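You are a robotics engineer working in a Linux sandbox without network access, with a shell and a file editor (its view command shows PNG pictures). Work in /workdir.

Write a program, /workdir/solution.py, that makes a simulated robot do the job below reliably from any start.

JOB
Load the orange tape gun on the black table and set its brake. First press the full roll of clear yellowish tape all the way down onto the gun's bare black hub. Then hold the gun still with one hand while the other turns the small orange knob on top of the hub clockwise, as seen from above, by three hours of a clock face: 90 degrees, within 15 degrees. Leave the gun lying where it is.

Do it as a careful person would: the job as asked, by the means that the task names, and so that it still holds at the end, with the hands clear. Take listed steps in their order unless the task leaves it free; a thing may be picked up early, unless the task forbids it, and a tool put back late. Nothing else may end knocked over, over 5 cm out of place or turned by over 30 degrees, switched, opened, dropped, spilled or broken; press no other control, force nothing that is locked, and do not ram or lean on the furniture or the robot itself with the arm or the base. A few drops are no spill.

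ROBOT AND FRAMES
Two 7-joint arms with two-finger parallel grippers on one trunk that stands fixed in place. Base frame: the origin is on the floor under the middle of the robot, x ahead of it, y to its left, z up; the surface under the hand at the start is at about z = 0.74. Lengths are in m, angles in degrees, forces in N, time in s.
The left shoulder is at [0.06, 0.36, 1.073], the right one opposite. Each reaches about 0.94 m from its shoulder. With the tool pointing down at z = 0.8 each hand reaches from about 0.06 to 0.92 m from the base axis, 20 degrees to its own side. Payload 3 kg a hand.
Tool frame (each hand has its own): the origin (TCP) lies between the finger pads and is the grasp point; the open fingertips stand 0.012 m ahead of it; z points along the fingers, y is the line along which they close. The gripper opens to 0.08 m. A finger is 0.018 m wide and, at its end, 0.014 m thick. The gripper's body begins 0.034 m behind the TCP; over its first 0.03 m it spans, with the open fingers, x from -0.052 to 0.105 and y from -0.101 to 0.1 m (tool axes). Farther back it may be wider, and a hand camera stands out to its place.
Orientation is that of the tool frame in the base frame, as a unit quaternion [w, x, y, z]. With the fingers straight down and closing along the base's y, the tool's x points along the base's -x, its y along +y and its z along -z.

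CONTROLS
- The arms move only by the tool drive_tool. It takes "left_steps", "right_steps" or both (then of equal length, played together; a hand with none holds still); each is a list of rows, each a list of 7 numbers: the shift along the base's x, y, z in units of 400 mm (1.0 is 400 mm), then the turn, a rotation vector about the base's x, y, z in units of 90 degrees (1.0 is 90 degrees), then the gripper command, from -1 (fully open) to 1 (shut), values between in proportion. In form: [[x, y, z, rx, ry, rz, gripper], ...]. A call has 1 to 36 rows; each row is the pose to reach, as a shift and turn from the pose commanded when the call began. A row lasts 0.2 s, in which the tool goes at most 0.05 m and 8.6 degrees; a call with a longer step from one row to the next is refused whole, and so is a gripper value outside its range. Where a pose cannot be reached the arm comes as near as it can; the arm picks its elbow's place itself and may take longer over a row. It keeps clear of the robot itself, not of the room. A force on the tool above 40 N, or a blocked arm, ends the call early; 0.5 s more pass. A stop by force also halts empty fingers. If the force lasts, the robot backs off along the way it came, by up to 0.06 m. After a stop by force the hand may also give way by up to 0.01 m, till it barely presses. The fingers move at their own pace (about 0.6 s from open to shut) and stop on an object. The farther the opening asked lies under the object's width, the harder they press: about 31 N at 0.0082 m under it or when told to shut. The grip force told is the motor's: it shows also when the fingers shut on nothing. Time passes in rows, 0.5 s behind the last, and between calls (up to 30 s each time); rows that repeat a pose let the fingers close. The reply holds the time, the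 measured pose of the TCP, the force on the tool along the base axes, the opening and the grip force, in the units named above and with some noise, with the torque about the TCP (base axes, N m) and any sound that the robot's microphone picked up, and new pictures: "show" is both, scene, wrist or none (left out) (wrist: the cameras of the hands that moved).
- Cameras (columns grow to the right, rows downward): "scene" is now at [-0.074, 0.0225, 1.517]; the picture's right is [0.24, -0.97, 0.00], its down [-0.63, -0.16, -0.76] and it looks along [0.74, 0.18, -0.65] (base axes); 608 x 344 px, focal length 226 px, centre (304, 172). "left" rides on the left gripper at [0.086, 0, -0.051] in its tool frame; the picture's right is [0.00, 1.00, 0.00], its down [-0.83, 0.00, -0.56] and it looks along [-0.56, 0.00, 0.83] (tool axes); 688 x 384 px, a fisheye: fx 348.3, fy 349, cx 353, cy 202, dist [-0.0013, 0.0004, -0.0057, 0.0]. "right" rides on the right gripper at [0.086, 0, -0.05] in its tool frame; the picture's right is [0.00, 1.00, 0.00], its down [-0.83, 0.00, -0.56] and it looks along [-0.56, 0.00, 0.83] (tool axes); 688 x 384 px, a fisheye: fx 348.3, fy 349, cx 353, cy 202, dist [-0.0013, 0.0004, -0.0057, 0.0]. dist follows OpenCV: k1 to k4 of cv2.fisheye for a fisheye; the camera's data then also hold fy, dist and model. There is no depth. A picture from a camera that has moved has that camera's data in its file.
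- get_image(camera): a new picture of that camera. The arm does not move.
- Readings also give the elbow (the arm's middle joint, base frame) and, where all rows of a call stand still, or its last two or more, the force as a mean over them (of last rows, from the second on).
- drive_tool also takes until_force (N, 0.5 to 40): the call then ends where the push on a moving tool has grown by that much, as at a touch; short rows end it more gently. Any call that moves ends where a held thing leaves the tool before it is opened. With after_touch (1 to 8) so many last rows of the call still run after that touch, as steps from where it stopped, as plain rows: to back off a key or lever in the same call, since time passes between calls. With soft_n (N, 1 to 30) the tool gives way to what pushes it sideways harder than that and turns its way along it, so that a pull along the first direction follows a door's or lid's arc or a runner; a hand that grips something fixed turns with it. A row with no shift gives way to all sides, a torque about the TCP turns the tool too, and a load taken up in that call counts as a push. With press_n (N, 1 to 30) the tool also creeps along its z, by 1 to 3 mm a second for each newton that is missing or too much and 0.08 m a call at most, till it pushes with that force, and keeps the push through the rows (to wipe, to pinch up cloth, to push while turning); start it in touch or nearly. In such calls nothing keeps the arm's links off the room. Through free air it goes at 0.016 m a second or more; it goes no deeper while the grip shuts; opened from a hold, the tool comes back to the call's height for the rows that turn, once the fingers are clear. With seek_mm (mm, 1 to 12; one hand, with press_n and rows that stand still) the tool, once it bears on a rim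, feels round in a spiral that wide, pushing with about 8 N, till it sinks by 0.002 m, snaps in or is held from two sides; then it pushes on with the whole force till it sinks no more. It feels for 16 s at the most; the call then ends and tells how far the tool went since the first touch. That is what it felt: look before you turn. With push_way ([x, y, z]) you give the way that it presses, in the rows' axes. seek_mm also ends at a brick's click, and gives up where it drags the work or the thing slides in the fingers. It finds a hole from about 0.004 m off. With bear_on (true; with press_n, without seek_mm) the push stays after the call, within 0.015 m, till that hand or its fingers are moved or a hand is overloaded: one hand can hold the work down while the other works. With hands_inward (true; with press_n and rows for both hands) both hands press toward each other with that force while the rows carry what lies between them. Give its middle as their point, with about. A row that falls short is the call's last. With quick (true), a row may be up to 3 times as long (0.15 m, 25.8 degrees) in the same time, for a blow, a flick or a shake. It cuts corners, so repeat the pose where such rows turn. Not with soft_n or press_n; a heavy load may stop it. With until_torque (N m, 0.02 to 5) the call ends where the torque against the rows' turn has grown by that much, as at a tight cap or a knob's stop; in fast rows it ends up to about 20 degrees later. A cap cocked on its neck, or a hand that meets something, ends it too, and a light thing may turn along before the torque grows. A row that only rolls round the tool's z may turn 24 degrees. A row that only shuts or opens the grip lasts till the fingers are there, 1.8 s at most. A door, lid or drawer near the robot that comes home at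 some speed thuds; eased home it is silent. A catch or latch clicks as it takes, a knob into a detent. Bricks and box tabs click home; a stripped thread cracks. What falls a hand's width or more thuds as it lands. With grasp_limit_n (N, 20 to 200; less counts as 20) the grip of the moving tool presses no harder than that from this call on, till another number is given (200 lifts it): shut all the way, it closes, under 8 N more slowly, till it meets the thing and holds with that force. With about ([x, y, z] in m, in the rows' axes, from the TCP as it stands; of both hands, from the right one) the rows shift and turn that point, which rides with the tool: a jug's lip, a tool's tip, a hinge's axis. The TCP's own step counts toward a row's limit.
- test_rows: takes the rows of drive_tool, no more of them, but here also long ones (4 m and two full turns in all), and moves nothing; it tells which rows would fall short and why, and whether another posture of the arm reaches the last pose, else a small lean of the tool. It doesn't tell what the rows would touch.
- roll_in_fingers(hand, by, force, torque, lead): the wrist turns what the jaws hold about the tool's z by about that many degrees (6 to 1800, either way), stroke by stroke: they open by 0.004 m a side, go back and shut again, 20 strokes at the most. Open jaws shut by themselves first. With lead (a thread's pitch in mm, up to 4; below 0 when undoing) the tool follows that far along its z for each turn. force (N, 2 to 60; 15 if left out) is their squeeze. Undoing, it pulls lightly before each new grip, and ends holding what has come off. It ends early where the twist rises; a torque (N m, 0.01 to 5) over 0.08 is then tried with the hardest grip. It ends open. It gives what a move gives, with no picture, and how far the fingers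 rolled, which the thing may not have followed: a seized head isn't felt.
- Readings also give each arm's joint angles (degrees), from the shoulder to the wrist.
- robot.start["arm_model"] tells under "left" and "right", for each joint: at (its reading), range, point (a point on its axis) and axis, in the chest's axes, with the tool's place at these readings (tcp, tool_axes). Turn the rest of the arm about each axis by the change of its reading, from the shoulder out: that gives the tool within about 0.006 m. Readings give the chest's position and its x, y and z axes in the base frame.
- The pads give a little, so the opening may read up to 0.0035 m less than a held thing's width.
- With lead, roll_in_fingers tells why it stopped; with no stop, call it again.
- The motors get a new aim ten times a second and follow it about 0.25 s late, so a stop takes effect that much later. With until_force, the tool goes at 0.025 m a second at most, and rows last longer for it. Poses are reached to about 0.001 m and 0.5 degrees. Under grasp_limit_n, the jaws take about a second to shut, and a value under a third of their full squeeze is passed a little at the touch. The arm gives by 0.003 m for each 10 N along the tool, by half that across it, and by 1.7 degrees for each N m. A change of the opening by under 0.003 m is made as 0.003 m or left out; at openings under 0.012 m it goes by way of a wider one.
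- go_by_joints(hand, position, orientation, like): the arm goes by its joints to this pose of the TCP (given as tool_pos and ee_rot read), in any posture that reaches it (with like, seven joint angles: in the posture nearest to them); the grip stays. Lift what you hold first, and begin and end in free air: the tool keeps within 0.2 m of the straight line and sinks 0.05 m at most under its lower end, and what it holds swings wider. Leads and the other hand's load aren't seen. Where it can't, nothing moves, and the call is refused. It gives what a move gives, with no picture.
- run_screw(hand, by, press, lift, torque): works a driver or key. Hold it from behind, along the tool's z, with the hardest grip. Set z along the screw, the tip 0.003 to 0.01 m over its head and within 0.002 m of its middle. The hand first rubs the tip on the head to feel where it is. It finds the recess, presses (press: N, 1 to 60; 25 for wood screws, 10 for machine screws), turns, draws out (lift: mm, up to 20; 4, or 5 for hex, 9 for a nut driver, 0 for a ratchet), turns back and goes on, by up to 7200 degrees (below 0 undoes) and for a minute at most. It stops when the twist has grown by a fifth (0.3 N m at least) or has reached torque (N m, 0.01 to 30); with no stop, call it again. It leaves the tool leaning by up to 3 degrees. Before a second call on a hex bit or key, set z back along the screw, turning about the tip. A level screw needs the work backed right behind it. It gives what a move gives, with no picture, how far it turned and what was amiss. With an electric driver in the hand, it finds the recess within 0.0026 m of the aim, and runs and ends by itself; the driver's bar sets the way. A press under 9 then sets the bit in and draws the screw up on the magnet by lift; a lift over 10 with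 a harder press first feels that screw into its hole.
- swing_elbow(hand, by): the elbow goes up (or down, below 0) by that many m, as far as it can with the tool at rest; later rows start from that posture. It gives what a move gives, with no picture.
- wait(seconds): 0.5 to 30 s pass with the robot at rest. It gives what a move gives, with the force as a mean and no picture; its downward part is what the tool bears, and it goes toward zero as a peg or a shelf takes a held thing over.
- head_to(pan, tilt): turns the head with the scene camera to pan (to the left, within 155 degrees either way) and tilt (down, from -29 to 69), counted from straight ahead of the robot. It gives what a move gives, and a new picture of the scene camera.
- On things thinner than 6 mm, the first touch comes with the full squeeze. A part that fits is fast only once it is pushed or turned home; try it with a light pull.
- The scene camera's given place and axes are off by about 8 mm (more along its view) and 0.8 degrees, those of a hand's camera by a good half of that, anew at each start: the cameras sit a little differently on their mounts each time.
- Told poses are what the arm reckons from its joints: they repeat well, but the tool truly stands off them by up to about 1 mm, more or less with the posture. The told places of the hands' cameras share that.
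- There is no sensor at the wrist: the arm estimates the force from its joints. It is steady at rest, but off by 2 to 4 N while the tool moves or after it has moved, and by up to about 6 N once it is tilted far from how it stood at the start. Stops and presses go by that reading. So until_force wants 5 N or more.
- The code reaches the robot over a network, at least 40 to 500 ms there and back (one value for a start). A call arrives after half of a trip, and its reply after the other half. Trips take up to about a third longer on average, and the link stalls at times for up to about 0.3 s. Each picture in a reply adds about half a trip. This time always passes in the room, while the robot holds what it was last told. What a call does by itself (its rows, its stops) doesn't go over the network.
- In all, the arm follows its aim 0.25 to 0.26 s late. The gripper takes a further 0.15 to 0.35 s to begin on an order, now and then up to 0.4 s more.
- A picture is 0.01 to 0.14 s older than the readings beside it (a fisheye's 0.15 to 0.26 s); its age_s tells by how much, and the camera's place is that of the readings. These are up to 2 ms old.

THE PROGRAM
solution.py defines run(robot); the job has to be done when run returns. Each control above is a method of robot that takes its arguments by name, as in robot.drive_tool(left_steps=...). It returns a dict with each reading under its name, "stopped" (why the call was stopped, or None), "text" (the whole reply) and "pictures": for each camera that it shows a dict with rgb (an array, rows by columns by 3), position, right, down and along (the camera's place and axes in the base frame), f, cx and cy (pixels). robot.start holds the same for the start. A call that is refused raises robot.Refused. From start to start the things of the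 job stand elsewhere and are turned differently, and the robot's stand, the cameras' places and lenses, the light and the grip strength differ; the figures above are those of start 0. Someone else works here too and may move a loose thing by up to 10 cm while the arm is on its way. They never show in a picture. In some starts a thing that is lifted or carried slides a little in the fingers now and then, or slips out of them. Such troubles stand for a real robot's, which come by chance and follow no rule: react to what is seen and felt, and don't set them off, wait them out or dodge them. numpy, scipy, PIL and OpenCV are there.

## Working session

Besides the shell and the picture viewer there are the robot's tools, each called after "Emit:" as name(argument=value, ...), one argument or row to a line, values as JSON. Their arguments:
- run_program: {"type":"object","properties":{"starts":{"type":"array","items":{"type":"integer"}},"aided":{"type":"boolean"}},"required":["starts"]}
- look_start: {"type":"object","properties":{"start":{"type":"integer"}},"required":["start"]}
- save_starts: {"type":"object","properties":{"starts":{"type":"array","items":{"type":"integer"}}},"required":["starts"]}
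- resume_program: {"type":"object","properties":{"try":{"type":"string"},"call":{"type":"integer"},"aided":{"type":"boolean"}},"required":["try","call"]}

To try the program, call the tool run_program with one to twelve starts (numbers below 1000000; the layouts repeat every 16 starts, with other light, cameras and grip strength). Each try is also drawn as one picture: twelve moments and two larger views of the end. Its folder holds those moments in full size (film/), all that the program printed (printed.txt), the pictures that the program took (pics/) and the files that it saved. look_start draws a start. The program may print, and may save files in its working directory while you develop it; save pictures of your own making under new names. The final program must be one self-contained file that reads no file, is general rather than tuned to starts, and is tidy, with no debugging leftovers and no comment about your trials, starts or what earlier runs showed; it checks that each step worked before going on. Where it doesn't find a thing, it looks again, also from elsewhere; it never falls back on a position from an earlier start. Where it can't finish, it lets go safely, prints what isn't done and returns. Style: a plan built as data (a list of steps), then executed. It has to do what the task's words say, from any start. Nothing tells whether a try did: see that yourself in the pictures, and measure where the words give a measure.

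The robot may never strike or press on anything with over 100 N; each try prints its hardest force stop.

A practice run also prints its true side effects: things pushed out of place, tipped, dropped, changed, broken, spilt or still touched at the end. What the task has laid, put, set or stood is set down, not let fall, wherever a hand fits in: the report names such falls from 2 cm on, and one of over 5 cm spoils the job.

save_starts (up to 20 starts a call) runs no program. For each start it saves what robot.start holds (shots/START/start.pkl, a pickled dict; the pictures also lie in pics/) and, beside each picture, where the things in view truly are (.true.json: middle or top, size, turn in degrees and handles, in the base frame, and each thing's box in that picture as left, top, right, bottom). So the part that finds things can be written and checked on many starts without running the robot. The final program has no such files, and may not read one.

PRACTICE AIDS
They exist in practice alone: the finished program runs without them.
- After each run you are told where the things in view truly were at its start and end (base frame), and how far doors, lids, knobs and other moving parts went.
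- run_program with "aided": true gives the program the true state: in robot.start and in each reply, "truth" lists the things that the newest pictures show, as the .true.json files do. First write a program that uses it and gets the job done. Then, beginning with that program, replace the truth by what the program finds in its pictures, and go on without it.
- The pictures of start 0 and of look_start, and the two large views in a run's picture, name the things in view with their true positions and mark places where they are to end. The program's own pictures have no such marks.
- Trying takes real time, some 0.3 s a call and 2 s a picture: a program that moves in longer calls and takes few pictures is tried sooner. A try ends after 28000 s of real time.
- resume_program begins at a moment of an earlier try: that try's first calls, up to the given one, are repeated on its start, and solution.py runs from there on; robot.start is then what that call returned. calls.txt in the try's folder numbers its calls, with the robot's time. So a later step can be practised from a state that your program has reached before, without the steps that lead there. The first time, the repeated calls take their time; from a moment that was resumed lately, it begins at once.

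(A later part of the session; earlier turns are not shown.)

View /workdir/dev/m0.png

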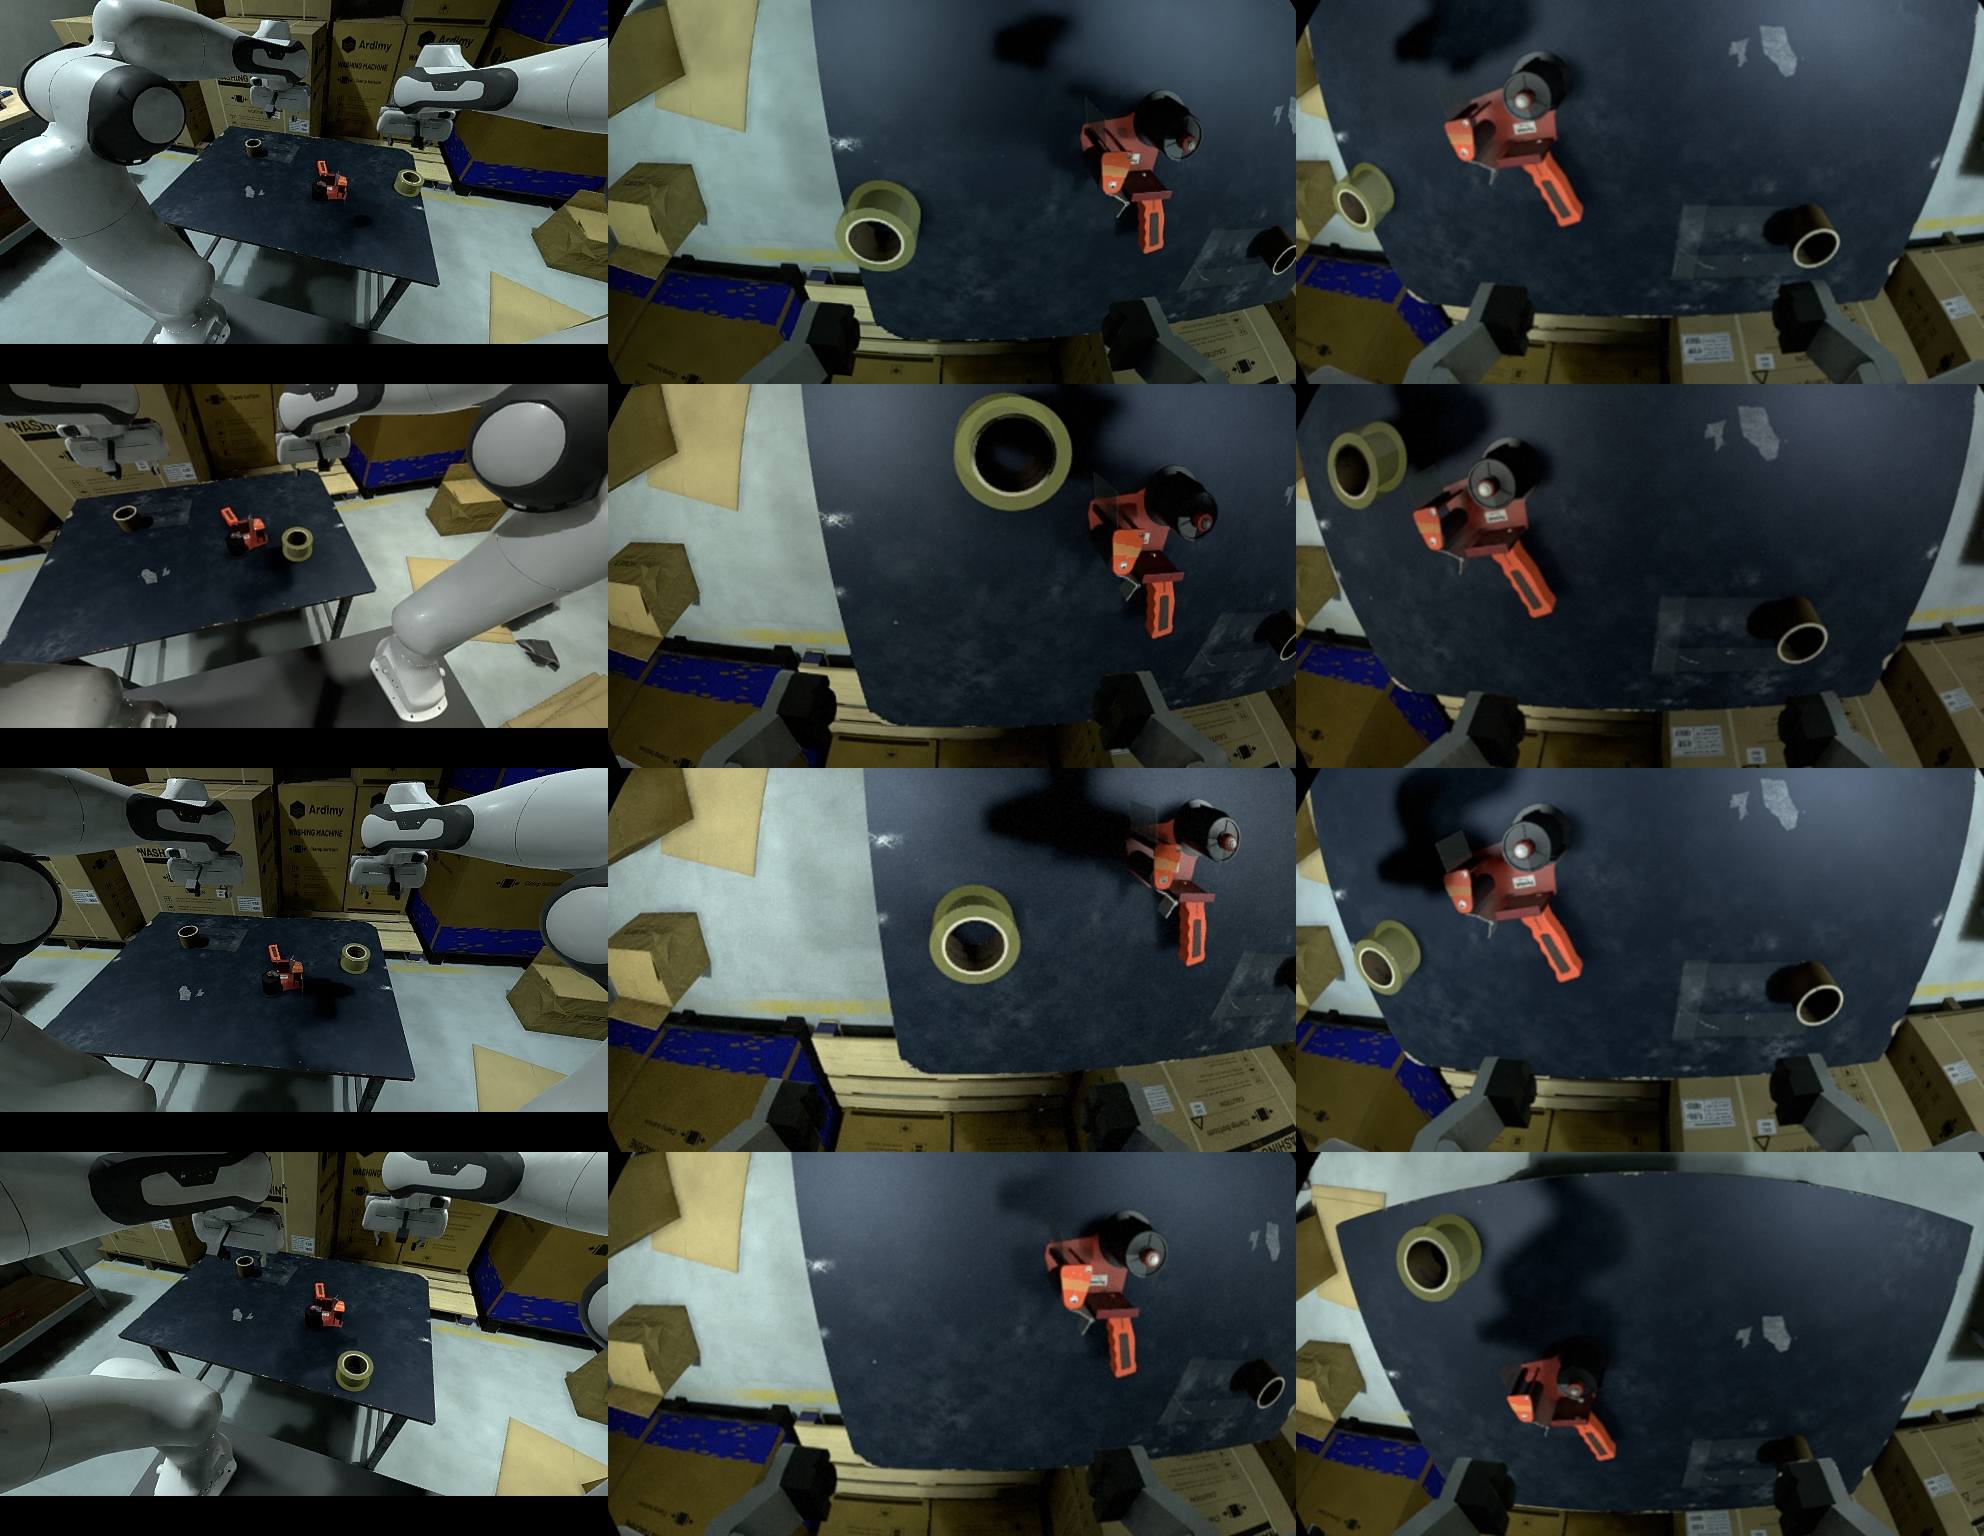

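View /workdir/dev/m1.png

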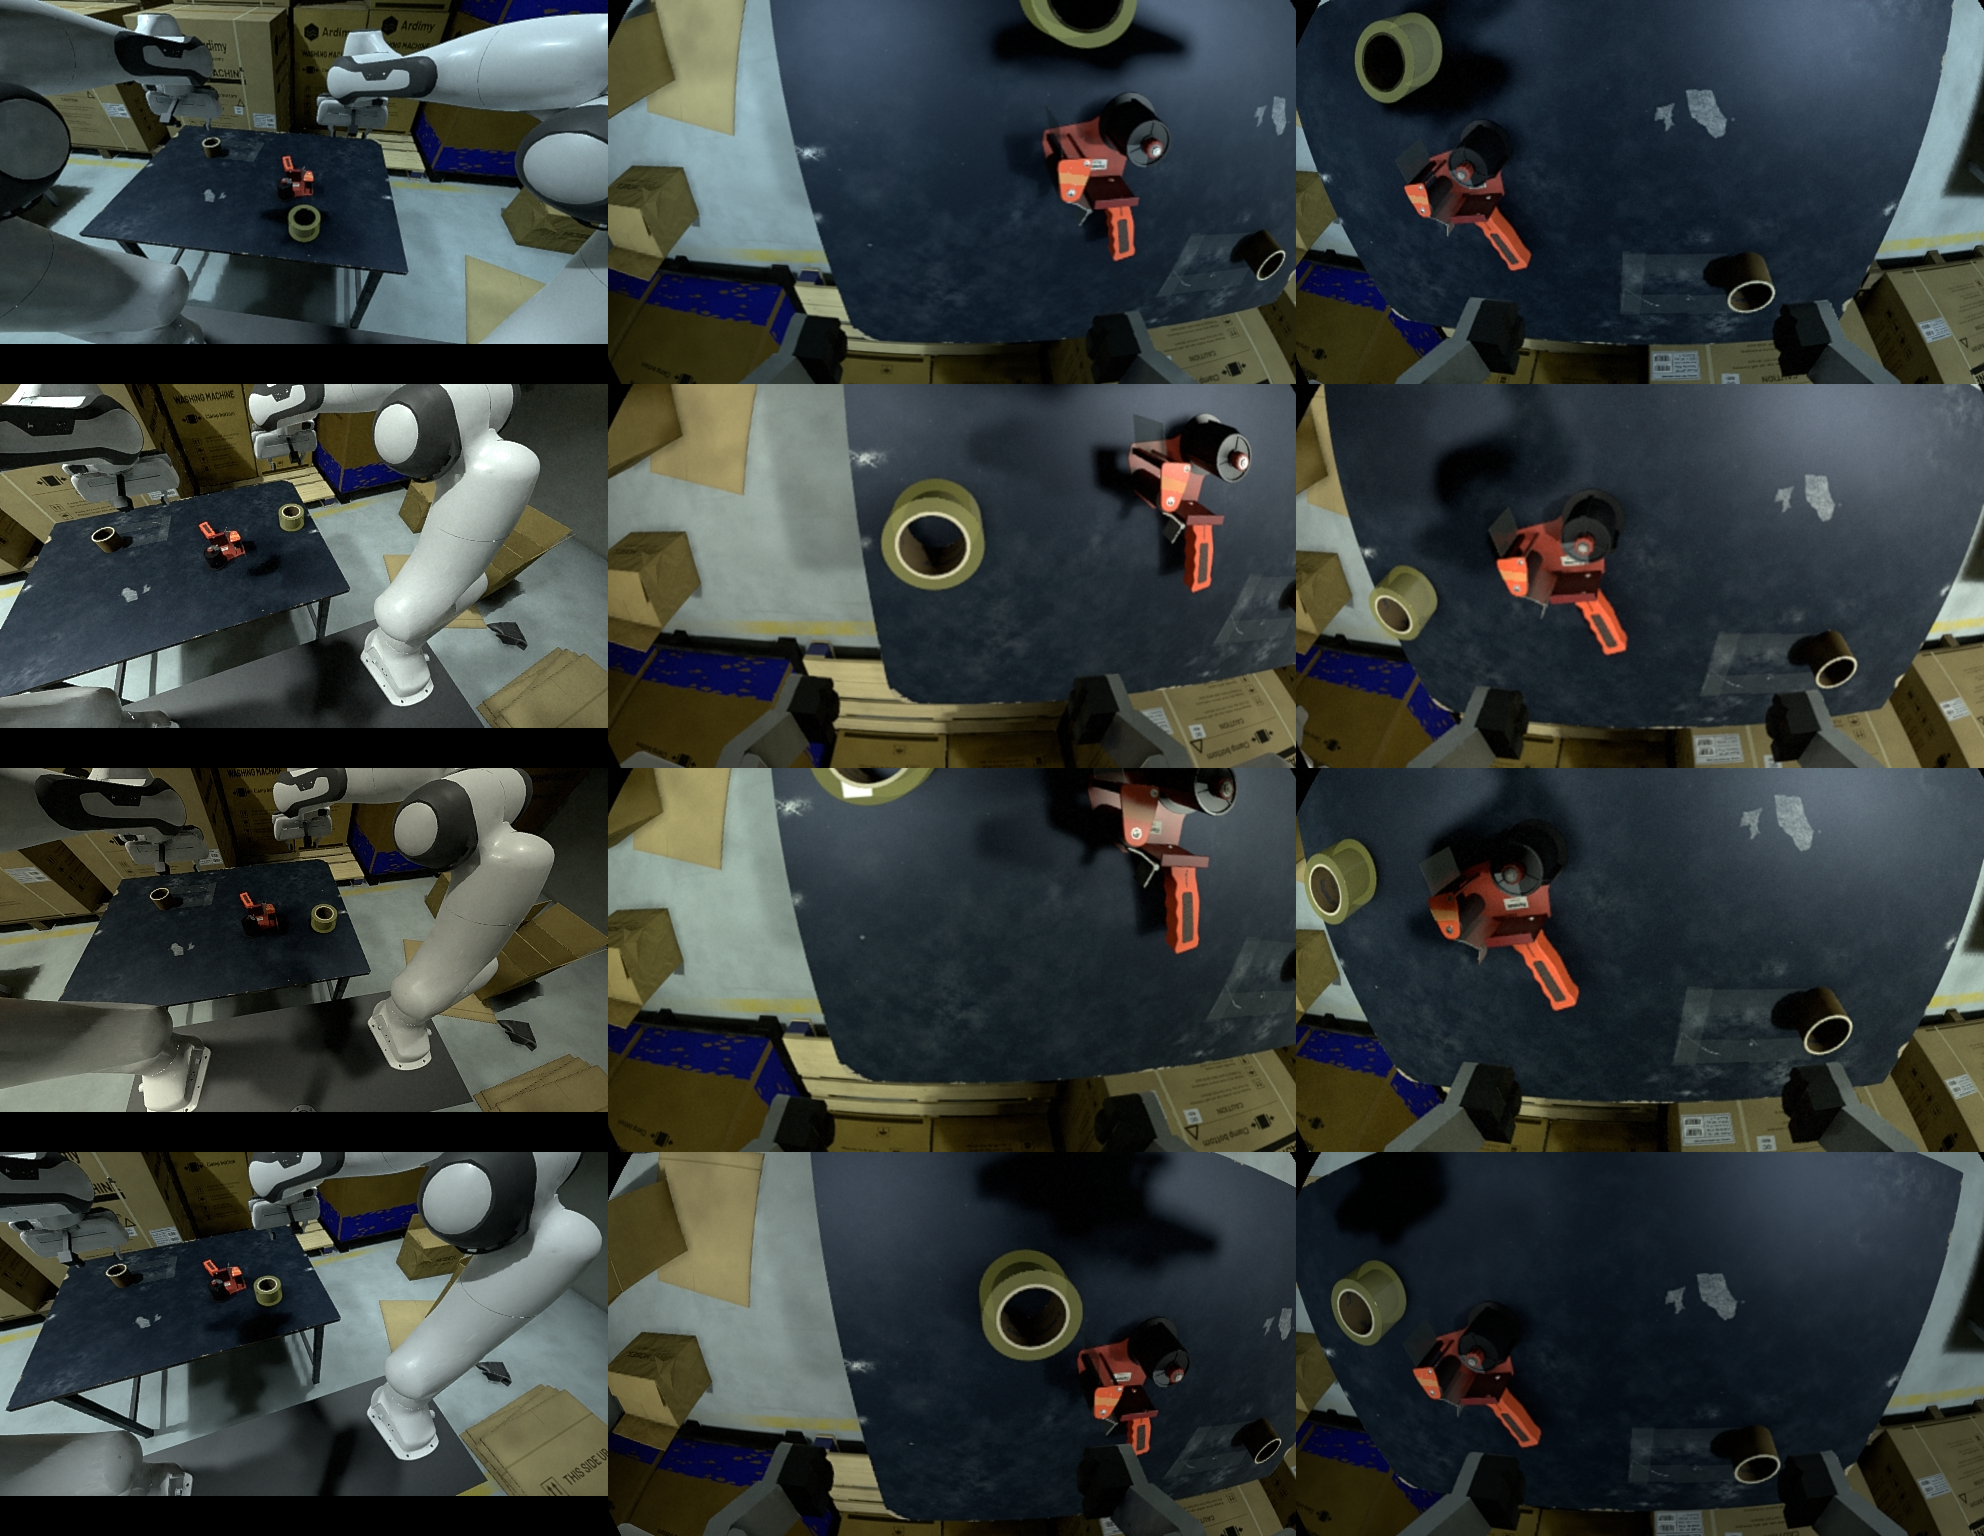

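View /workdir/dev/m3.png

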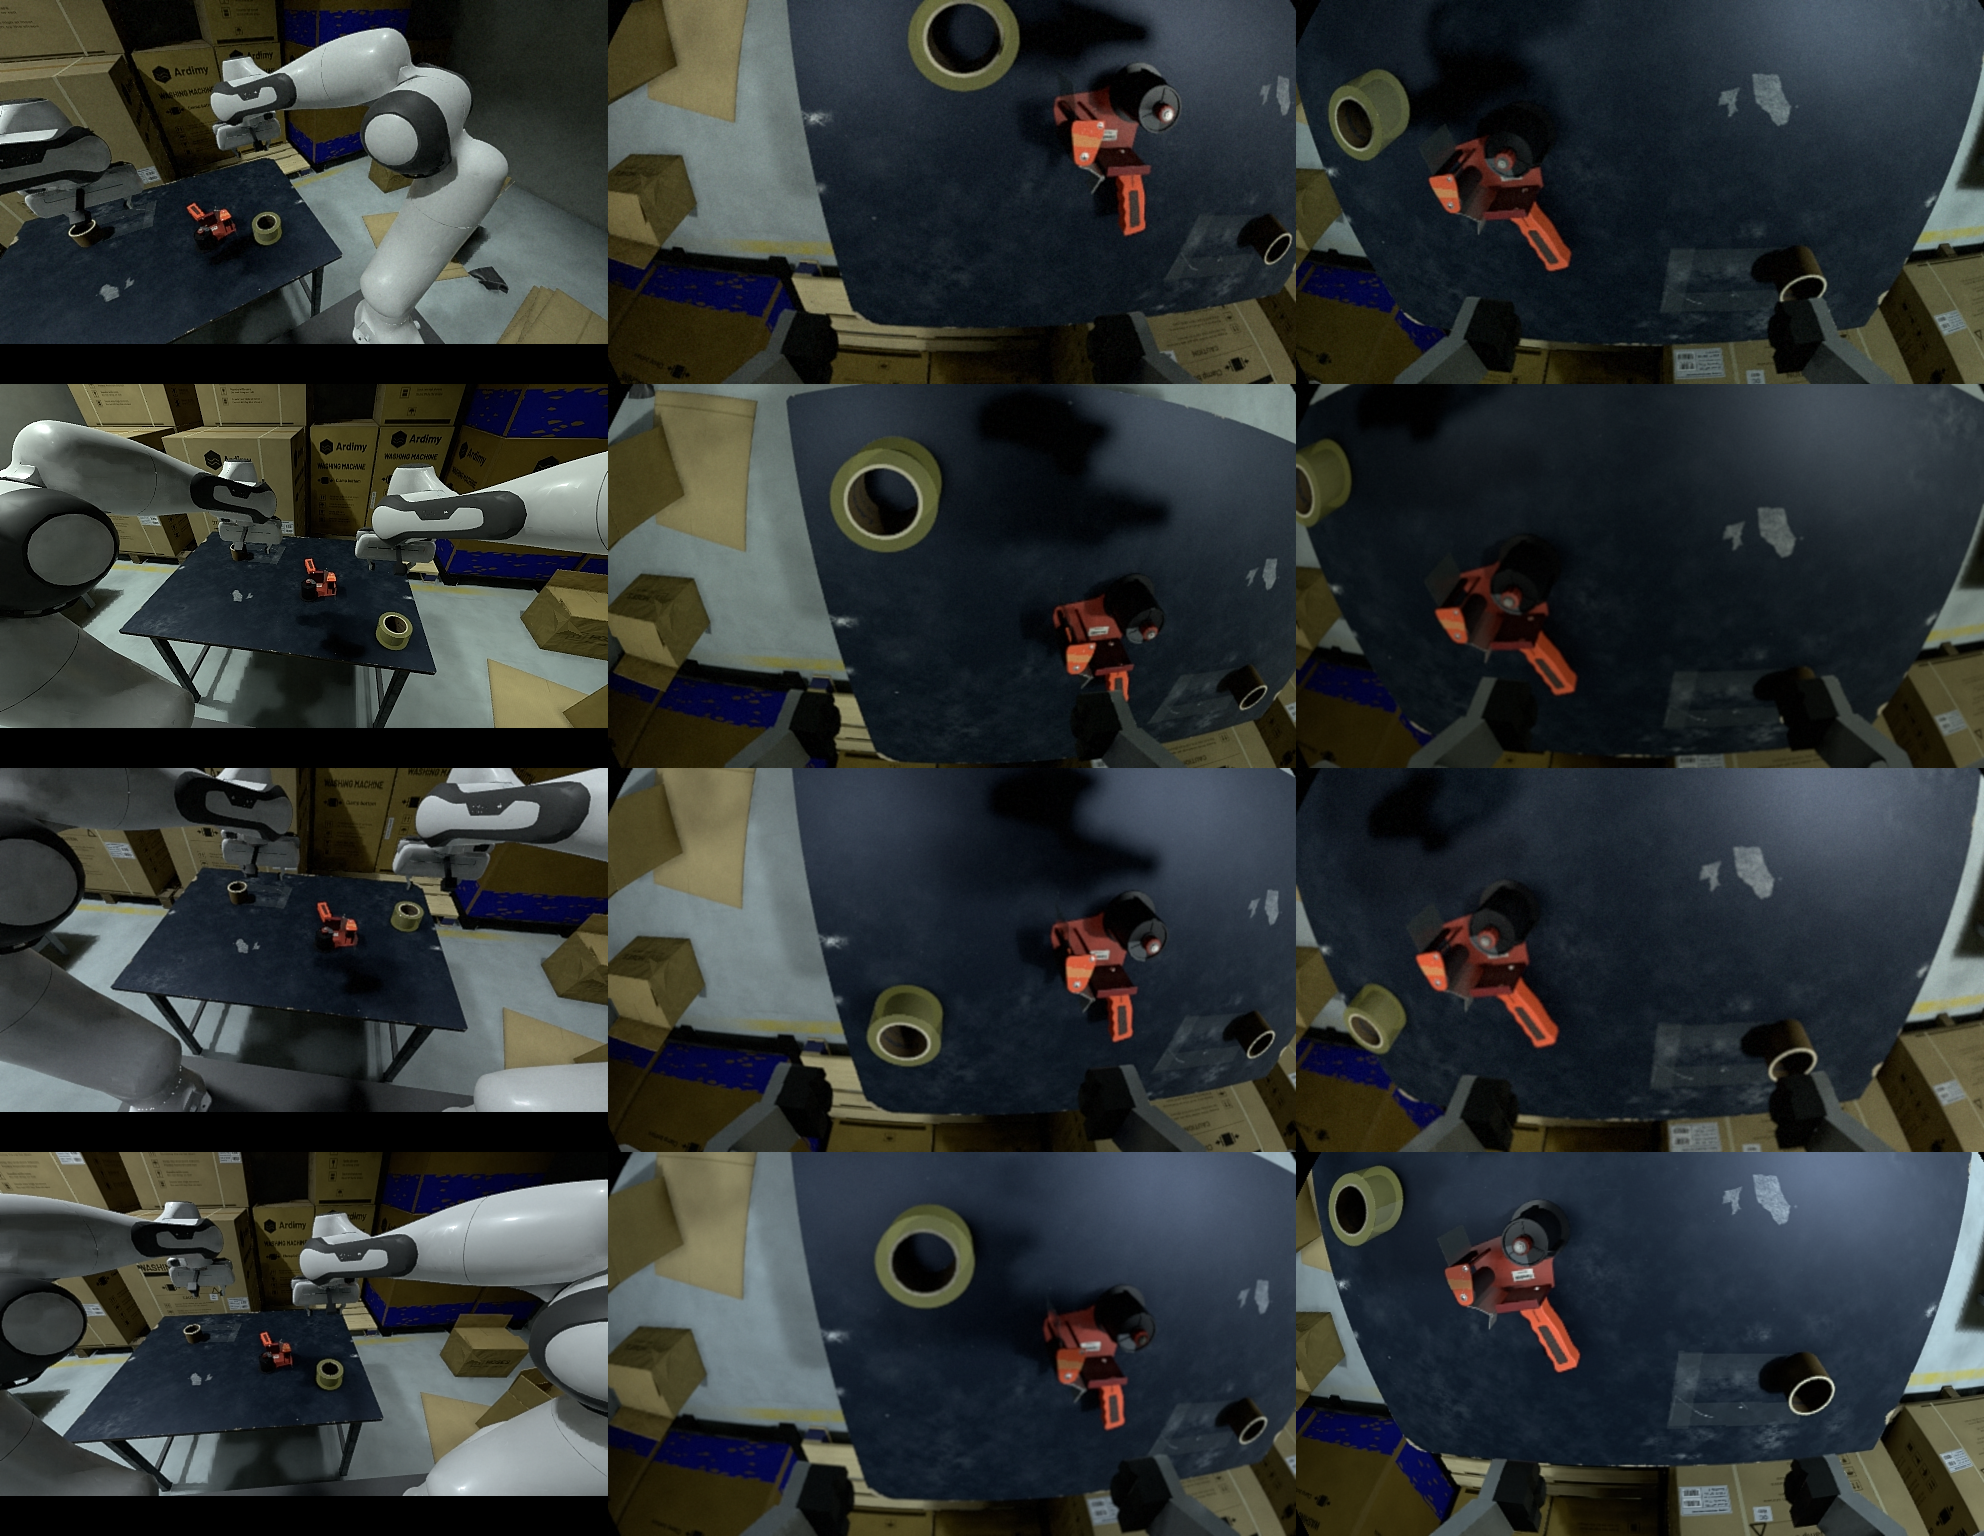

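```bash
cd /workdir; cat > dev/base.py <<'E'
import numpy as np, cv2, math
from scipy.spatial.transform import Rotation as Rot
DOWN = np.diag([-1.0, 1.0, -1.0])
def rz(d): return Rot.from_euler('z', d, degrees=True).as_matrix()
def ry(d): return Rot.from_euler('y', d, degrees=True).as_matrix()
def rx(d): return Rot.from_euler('x', d, degrees=True).as_matrix()
def quat_mat(q): return Rot.from_quat([q[1], q[2], q[3], q[0]]).as_matrix()
class Bot:
    def __init__(s, robot):
        s.r = robot; s.last = robot.start; s.grip = {'left': -1.0, 'right': -1.0}
    def pose(s, h): return np.array(s.last[h+'_tool_pos']), quat_mat(s.last[h+'_ee_rot'])
    def rows(s, h, p, R, grip=None, step=0.04, turn=7.5, n=None):
        p0, R0 = s.pose(h)
        if p is None: p = p0
        if R is None: R = R0
        d = np.array(p) - p0; w = Rot.from_matrix(R @ R0.T).as_rotvec(degrees=True)
        k = n or max(1, math.ceil(np.linalg.norm(d)/step), math.ceil(np.linalg.norm(w)/turn))
        g = s.grip[h] if grip is None else grip
        return [[*(d*(i+1)/k/0.4), *(w*(i+1)/k/90), g] for i in range(k)]
    def move(s, h, p=None, R=None, grip=None, step=0.04, hold=0, **kw):
        rows = s.rows(h, p, R, grip, step)
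        rows += [rows[-1]]*hold
        if grip is not None: s.grip[h] = grip
        s.last = s.r.drive_tool(**{h+'_steps': [[float(v) for v in r] for r in rows]}, **kw)
        if s.last['stopped']: print('stopped', s.last['stopped'])
        return s.last
    def pic(s, h):
        s.last2 = s.r.get_image(camera=h)
        return s.last2['pictures'][h]
def truth(rep, name):
    for t in rep['truth'] if isinstance(rep['truth'], list) else rep['truth']['things']:
        if t['name'] == name: return t
E
cat dev/base.py > solution.py; cat >> solution.py <<'E'
def look_at(b, h, target, dist, yaw, elev):
    # camera looks at target from dist, elev degrees off vertical
    R = rz(yaw) @ ry(34 - elev) @ DOWN
    along = R @ np.array([-0.56, 0, 0.83]); cam = np.array(target) - along*dist
    p = cam - R @ np.array([0.086, 0, -0.05])
    b.move(h, p, R, hold=1)
    print(h, p.round(3), b.last[h+'_tool_pos'], b.last[h+'_joint angles'])
    return b.pic(h)
def run(robot):
    b = Bot(robot)
    print(type(robot.start['truth']), [m for m in dir(robot) if not m.startswith('_')])
    hub = np.array(truth(robot.start, 'orange gun brake knob')['centre'])
    roll = np.array(truth(robot.start, 'clear tape roll')['centre'])
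    b.move('left', [0.45, 0.45, 1.15])
    print(b.last['text'])
    look_at(b, 'right', roll + [0,0,0.036], 0.2, 0, 0)
    look_at(b, 'right', roll + [0,0,0.036], 0.2, 0, 34)
    look_at(b, 'right', hub + [0.06,-0.02,-0.03], 0.3, 0, 0)
    look_at(b, 'right', hub, 0.17, 0, 0)
    look_at(b, 'right', hub, 0.17, 0, 34)
    look_at(b, 'right', hub+[0,0,-0.02], 0.2, 0, 55)
    look_at(b, 'right', hub+[0.06,-0.02,-0.03], 0.28, 90, 34)
    b.move('right', [0.5, -0.3, 1.1], DOWN)
    look_at(b, 'left', hub+[0.08,0,-0.03], 0.28, -90, 34)
    look_at(b, 'left', hub+[0.08,0,-0.03], 0.26, -90, 60)
    look_at(b, 'left', hub+[0.0,0,-0.02], 0.2, -90, 60)
    print(b.last2['text'])
E
```

```text
(no output)
```

Emit:
run_program(
  starts=[1],
  aided=true,
)

```text
start 1: the program ran to its end; ended at 28 s after 22 calls; force stops 0; side effects: none; picture: runs/002_start1/film.png
truly, at the start (base frame, m): clear tape roll middle [0.547, -0.162, 0.776], turned 98.0 degrees; orange tape gun hub top [0.597, 0.072, 0.746], turned -90.0 degrees; orange tape gun middle [0.687, 0.034, 0.782], turned -90.0 degrees; orange gun brake knob middle [0.597, 0.072, 0.823], turned to 0.0 degrees (shut 0.0, open 180.0); third clear tape length middle [0.497, -0.135, 0.776], turned to 0.0 degrees (shut 0.0, open 140.0); second clear tape length middle [0.51, -0.118, 0.776], turned to -0.0 degrees (shut 0.0, open 140.0); first clear tape length middle [0.529, -0.108, 0.776], turned to -0.0 degrees (shut 0.0, open 140.0); orange gun wiper middle [0.596, -0.047, 0.782], turned to 0.0 degrees (shut -20.0, open 50.0); orange gun roller middle [0.661, -0.026, 0.782], turned to -0.0 degrees (shut 0.0, open 360.0); orange gun hub spring middle [0.615, 0.103, 0.778], slid to -0.0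 (shut 0.0, open 0.004); orange gun tape guide middle [0.688, -0.008, 0.786], turned to -0.2 degrees (shut 0.0, open 38.0); orange gun hub middle [0.597, 0.071, 0.777], turned to -0.0 degrees (shut 0.0, open 360.0)
truly, at the end (base frame, m): clear tape roll middle [0.547, -0.162, 0.776], turned 98.0 degrees; orange tape gun hub top [0.597, 0.072, 0.746], turned -90.0 degrees; orange tape gun middle [0.687, 0.034, 0.782], turned -90.0 degrees; orange gun brake knob middle [0.597, 0.072, 0.823], turned to 0.0 degrees (shut 0.0, open 180.0); orange gun hub spring middle [0.615, 0.103, 0.778], slid to -0.0 (shut 0.0, open 0.004); orange gun hub middle [0.597, 0.071, 0.777], turned to -0.0 degrees (shut 0.0, open 360.0); orange gun tape guide middle [0.688, -0.008, 0.786], turned to -0.2 degrees (shut 0.0, open 38.0); orange gun roller middle [0.661, -0.026, 0.782], turned to -0.0 degrees (shut 0.0, open 360.0); orange gun wiper middle [0.596, -0.047, 0.782], turned to 0.0 degrees (shut -20.0, open 50.0); first clear tape length middle [0.529, -0.108, 0.776], turned to -0.0 degrees (shut 0.0, open 140.0); second clear tape length middle [0.51, -0.118, 0.776], turned to -0.0 degrees (shut 0.0, open 140.0); seventh clear tape length middle [0.516, -0.21, 0.776], turned to 0.0 degrees (shut 0.0, open 140.0); sixth clear tape length middle [0.5, -0.196, 0.776], turned to 0.0 degrees (shut 0.0, open 140.0)
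truly, parts that move: orange gun brake knob turns from 0 (shut) to 180 (open) degrees: 0 at the start, 0 to 0 on the way, 0 at the end; third clear tape length turns from 0 (shut) to 140 (open) degrees: 0 at the start, 0 to 0 on the way, 0 at the end; second clear tape length turns from 0 (shut) to 140 (open) degrees: -0 at the start, -0 to -0 on the way, -0 at the end; first clear tape length turns from 0 (shut) to 140 (open) degrees: -0 at the start, -0 to -0 on the way, -0 at the end; orange gun wiper turns from -20 (shut) to 50 (open) degrees: 0 at the start, 0 to 0 on the way, 0 at the end; orange gun roller turns from 0 (shut) to 360 (open) degrees: -0 at the start, -0 to -0 on the way, -0 at the end; orange gun hub spring slides from 0 (shut) to 4 (open) mm: -0 at the start, -0 to -0 on the way, -0 at the end; orange gun tape guide turns from 0 (shut) to 38 (open) degrees: -0.2 at the start, -0.2 to -0.2 on the way, -0.2 at the end
<class 'list'> ['Refused', 'start']
time: 2.6
left_tool_pos: [0.4503, 0.45, 1.1502]
left_ee_rot: [0.0, 0.0, 1.0, 0.0]
left_wrist_force: [-1.1, 0.5, 1.0]
left_moment: [0.1, -0.08, 0.11]
left_width: 0.08
left_grip_force: 0.1
left_joint angles: [-3.7, -28.9, -7.8, 135.5, -3.9, 73.2, -9.4]
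left_elbow: [-0.0219, 0.3661, 1.389]
right_tool_pos: [0.5503, -0.2116, 1.0939]
right_ee_rot: [0.001, 0.0, 1.0, 0.0]
right_wrist_force: [-0.1, 0.3, -1.0]
right_moment: [0.03, -0.07, 0.07]
right_width: 0.08
right_grip_force: 0.1
right_joint angles: [10.9, -7.1, 5.8, 123.3, 0.8, 63.6, 16.2]
right_elbow: [0.1, -0.344, 1.3969]
left joints allow a turn about the tool's z of: [250.0, -140.0]
chest position: [-0.0001, 0.0, 1.0731]
chest axes: [[1.0, 0.0, 0.0], [0.0, 1.0, 0.0], [0.0, 0.0, 1.0]]
head pan, tilt: [-13.9, 51.0]
right [ 0.59  -0.162  0.923] [0.5901, -0.1626, 0.9224] [11.5, 32.7, 6.8, 92.6, 6.2, 87.5, 16.0]
right [ 0.521 -0.162  0.928] [0.522, -0.1615, 0.9285] [15.8, 4.8, 7.3, 136.1, -0.7, 39.3, 23.9]
right [0.7   0.052 1.004] [0.6624, 0.0076, 0.9877] [23.9, 62.9, 10.9, 30.5, 4.0, 110.3, 31.5]
right [0.64  0.072 0.904] [0.6591, 0.0155, 0.9777] [24.4, 65.4, 12.2, 27.6, 3.3, 111.1, 32.3]
right [0.588 0.072 0.914] [0.5871, 0.0715, 0.9137] [28.2, 33.5, 13.0, 95.3, -8.6, 52.1, 44.6]
right [0.531 0.072 0.902] [0.5316, 0.0721, 0.9024] [42.5, 23.5, 0.9, 117.1, -33.4, 27.8, 71.3]
right [ 0.657 -0.019  0.975] [0.6567, -0.019, 0.9747] [7.9, 32.1, 26.6, 91.1, -15.8, 60.4, -51.2]
left [0.677 0.143 0.975] [0.677, 0.1418, 0.9746] [15.1, 23.7, 5.0, 100.6, -2.3, 55.8, -69.1]
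left [0.677 0.198 0.916] [0.676, 0.2005, 0.916] [-3.9, 25.5, 14.8, 110.6, 28.5, 43.7, -101.1]
left [0.597 0.146 0.896] [0.5962, 0.1456, 0.8958] [-1.3, 18.9, 19.8, 125.4, 34.8, 33.7, -101.9]
taken
```

```bash
cd /workdir; ls runs/002_start1 runs/002_start1/pics; cat runs/002_start1/calls.txt | cut -c1-200 | head -30; cat > dev/mont.py <<'E'
import sys
from PIL import Image, ImageDraw
out=sys.argv[1]; cols=int(sys.argv[2]); fs=sys.argv[3:]
ims=[Image.open(f).convert('RGB') for f in fs]
w=max(i.width for i in ims); h=max(i.height for i in ims)
rows=(len(ims)+cols-1)//cols
W=Image.new('RGB',(w*cols,h*rows))
for k,(i,f) in enumerate(zip(ims,fs)):
    ImageDraw.Draw(i).text((3,3),f[-40:],fill=(255,255,0))
    W.paste(i,((k%cols)*w,(k//cols)*h))
W.save(out)
E
python3 dev/mont.py dev/a.png 2 $(ls runs/002_start1/pics/*.png | grep -v 000_)
```

```text
runs/002_start1:
calls.txt
film
film.png
pics
printed.txt
solution.py

runs/002_start1/pics:
000_left.json
000_left.png
000_right.json
000_right.png
000_scene.json
000_scene.png
003_right.json
003_right.png
006_right.json
006_right.png
008_right.json
008_right.png
010_right.json
010_right.png
013_right.json
013_right.png
015_right.json
015_right.png
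017_right.json
017_right.png
022_left.json
022_left.png
024_left.json
024_left.png
026_left.json
026_left.png
1 2.6 s drive_tool
2 4.3 s drive_tool
3 4.4 s get_image
4 6.2 s drive_tool
5 6.3 s get_image
6 8.8 s drive_tool
7 8.9 s get_image
8 9.7 s drive_tool
9 9.8 s get_image
10 12.0 s drive_tool
11 12.0 s get_image
12 13.5 s drive_tool
13 13.5 s get_image
14 16.9 s drive_tool
15 17.0 s get_image
16 20.2 s drive_tool
17 23.4 s drive_tool
18 23.5 s get_image
19 25.9 s drive_tool
20 25.9 s get_image
21 27.4 s drive_tool
22 27.4 s get_image
```

View /workdir/dev/a.png

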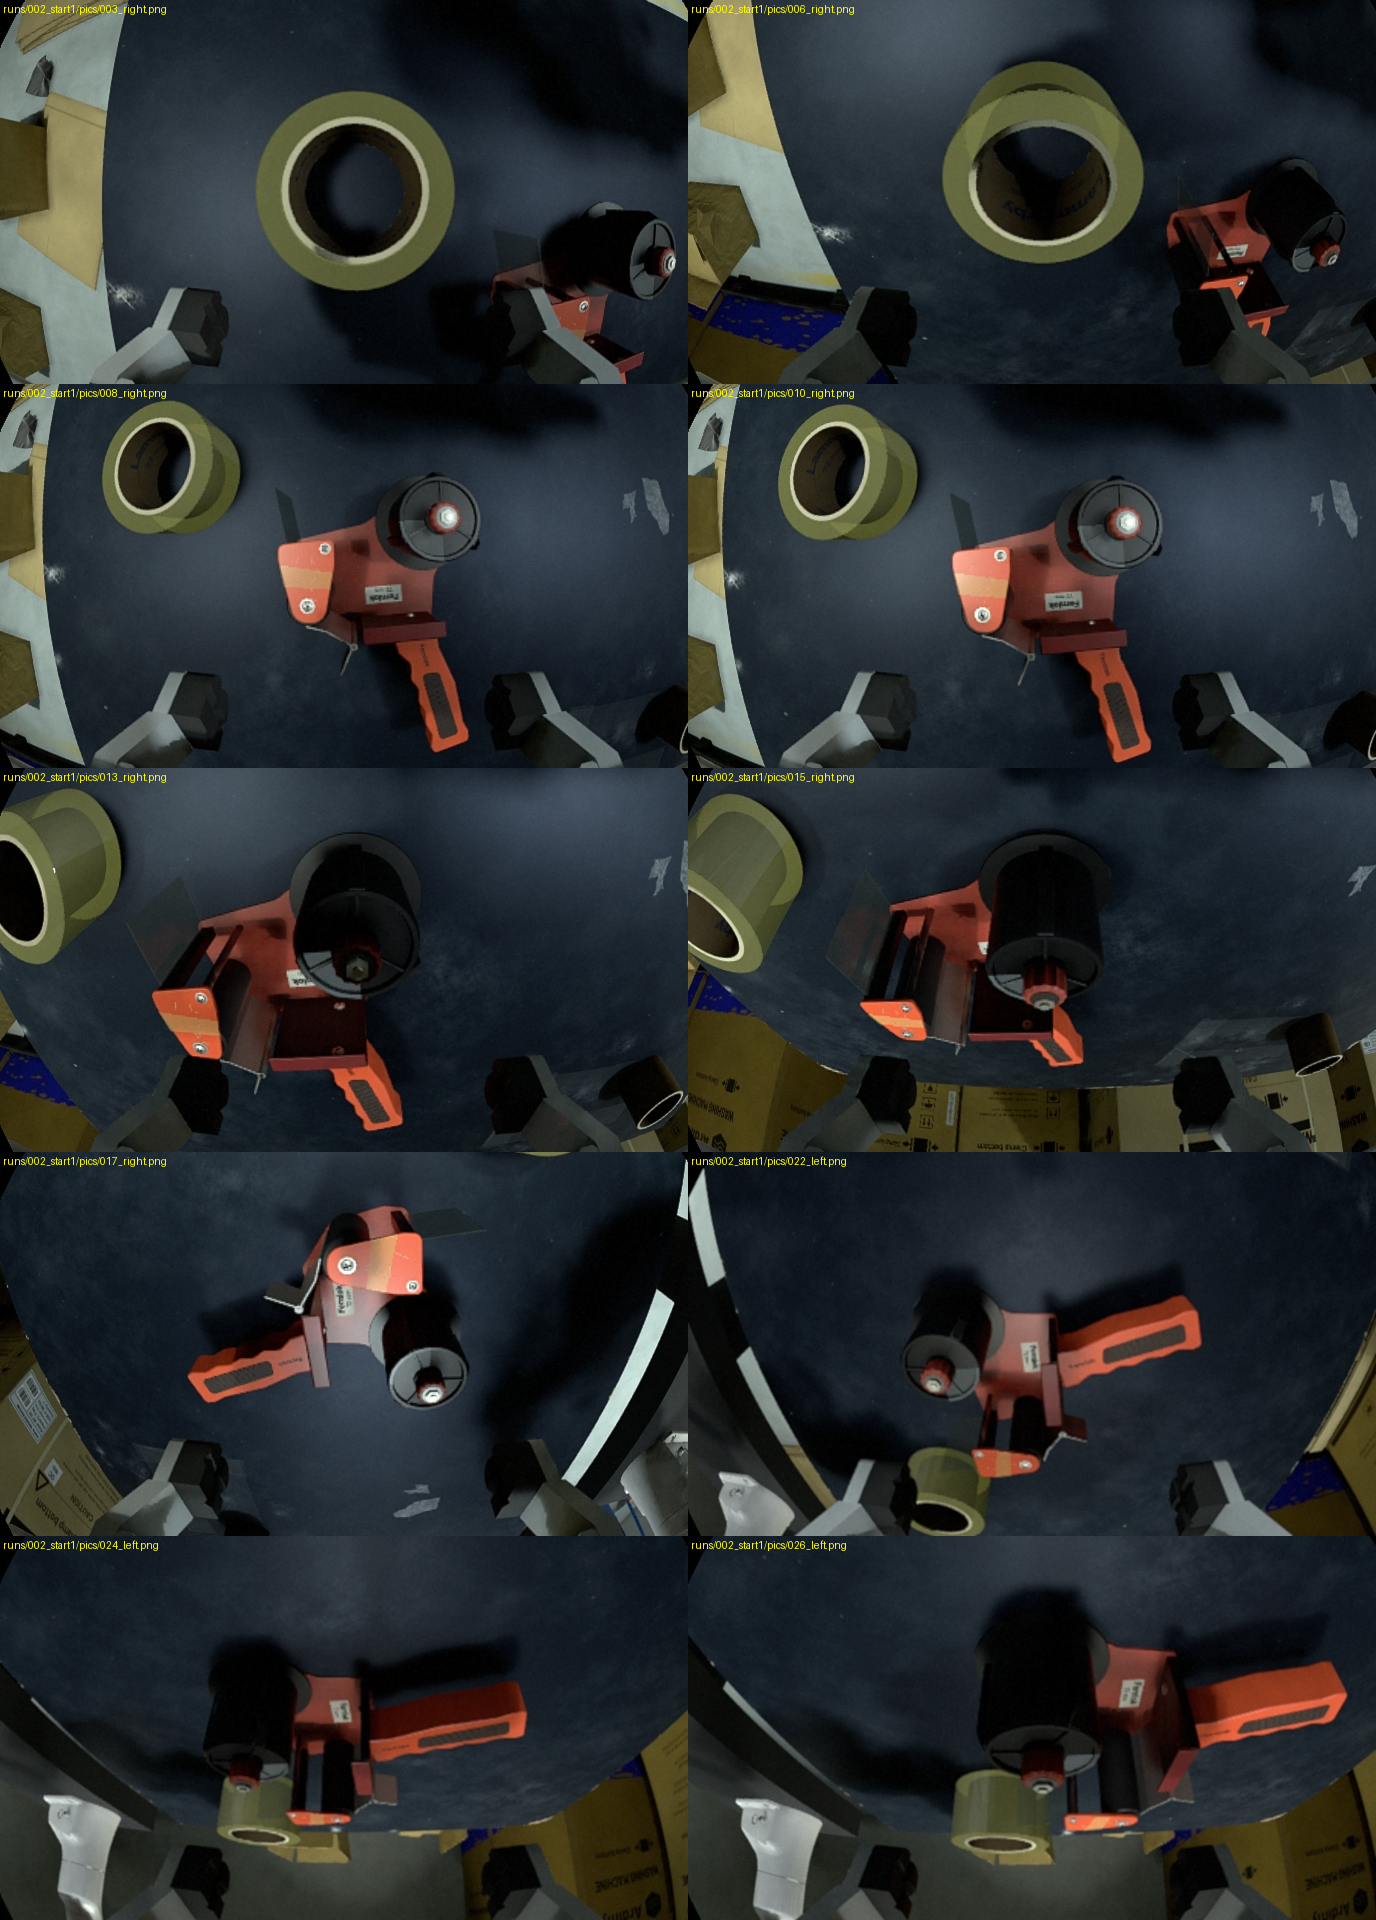

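```bash
cd /workdir; cat > dev/geo.py <<'E'
import json, numpy as np, cv2
from PIL import Image
def load(path):
    path=path.replace('.png','').replace('.json','')
    p=json.load(open(path+'.json'))
    for k in ['position','right','down','along','dist']:
        if k in p: p[k]=np.array(p[k],float)
    p['rgb']=np.array(Image.open(path+'.png').convert('RGB'))
    return p
def project(p,P):
    P=np.asarray(P,float); d=P-p['position']
    x=d@p['right']; y=d@p['down']; z=d@p['along']
    if p.get('model')=='fisheye':
        r=np.hypot(x,y); th=np.arctan2(r,z); k=p['dist']
        td=th*(1+k[0]*th**2+k[1]*th**4+k[2]*th**6+k[3]*th**8); s=td/np.maximum(r,1e-9)
        return np.stack([p['cx']+p['f']*x*s,p['cy']+p['fy']*y*s],-1)
    return np.stack([p['cx']+p['f']*x/z,p['cy']+p['f']*y/z],-1)
def ray(p,uv):
    uv=np.asarray(uv,float); a=(uv[...,0]-p['cx'])/p['f']; b=(uv[...,1]-p['cy'])/p.get('fy',p['f'])
    if p.get('model')=='fisheye':
        td=np.hypot(a,b); th=td.copy(); k=p['dist']
        for _ in range(8): th=td/(1+k[0]*th**2+k[1]*th**4+k[2]*th**6+k[3]*th**8)
        s=np.sin(th)/np.maximum(td,1e-9); a,b,c=a*s,b*s,np.cos(th)
    else: c=np.ones_like(a)
    d=a[...,None]*p['right']+b[...,None]*p['down']+c[...,None]*p['along']
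    return d/np.linalg.norm(d,axis=-1,keepdims=True)
def ortho(p,c,z,half,res):
    n=int(round(2*half/res)); t=(np.arange(n)-(n-1)/2)*res
    X,Y=np.meshgrid(c[0]-t,c[1]-t,indexing='ij')   # up = +x, left = +y
    uv=project(p,np.stack([X,Y,np.full_like(X,z)],-1)).astype(np.float32)
    return cv2.remap(p['rgb'],uv[...,0],uv[...,1],cv2.INTER_CUBIC)
def gam(im,g=0.55): return (255*(im/255.)**g).astype(np.uint8)
E
python3 - <<'E'
import sys; sys.path.insert(0,'dev')
from geo import *
d='runs/002_start1/pics/'
def crop(n,x,y,w,h,s):
    im=load(d+n)['rgb'][y:y+h,x:x+w]
    return gam(cv2.resize(im,None,fx=s,fy=s,interpolation=cv2.INTER_CUBIC))
a=np.hstack([crop('013_right',270,50,170,200,4),crop('015_right',275,55,170,200,4)])
b=np.hstack([crop('010_right',350,60,136,160,5),crop('026_left',270,70,170,200,4)])
Image.fromarray(np.vstack([a,b])).save('dev/a.png')
E
```

```text
(no output)
```

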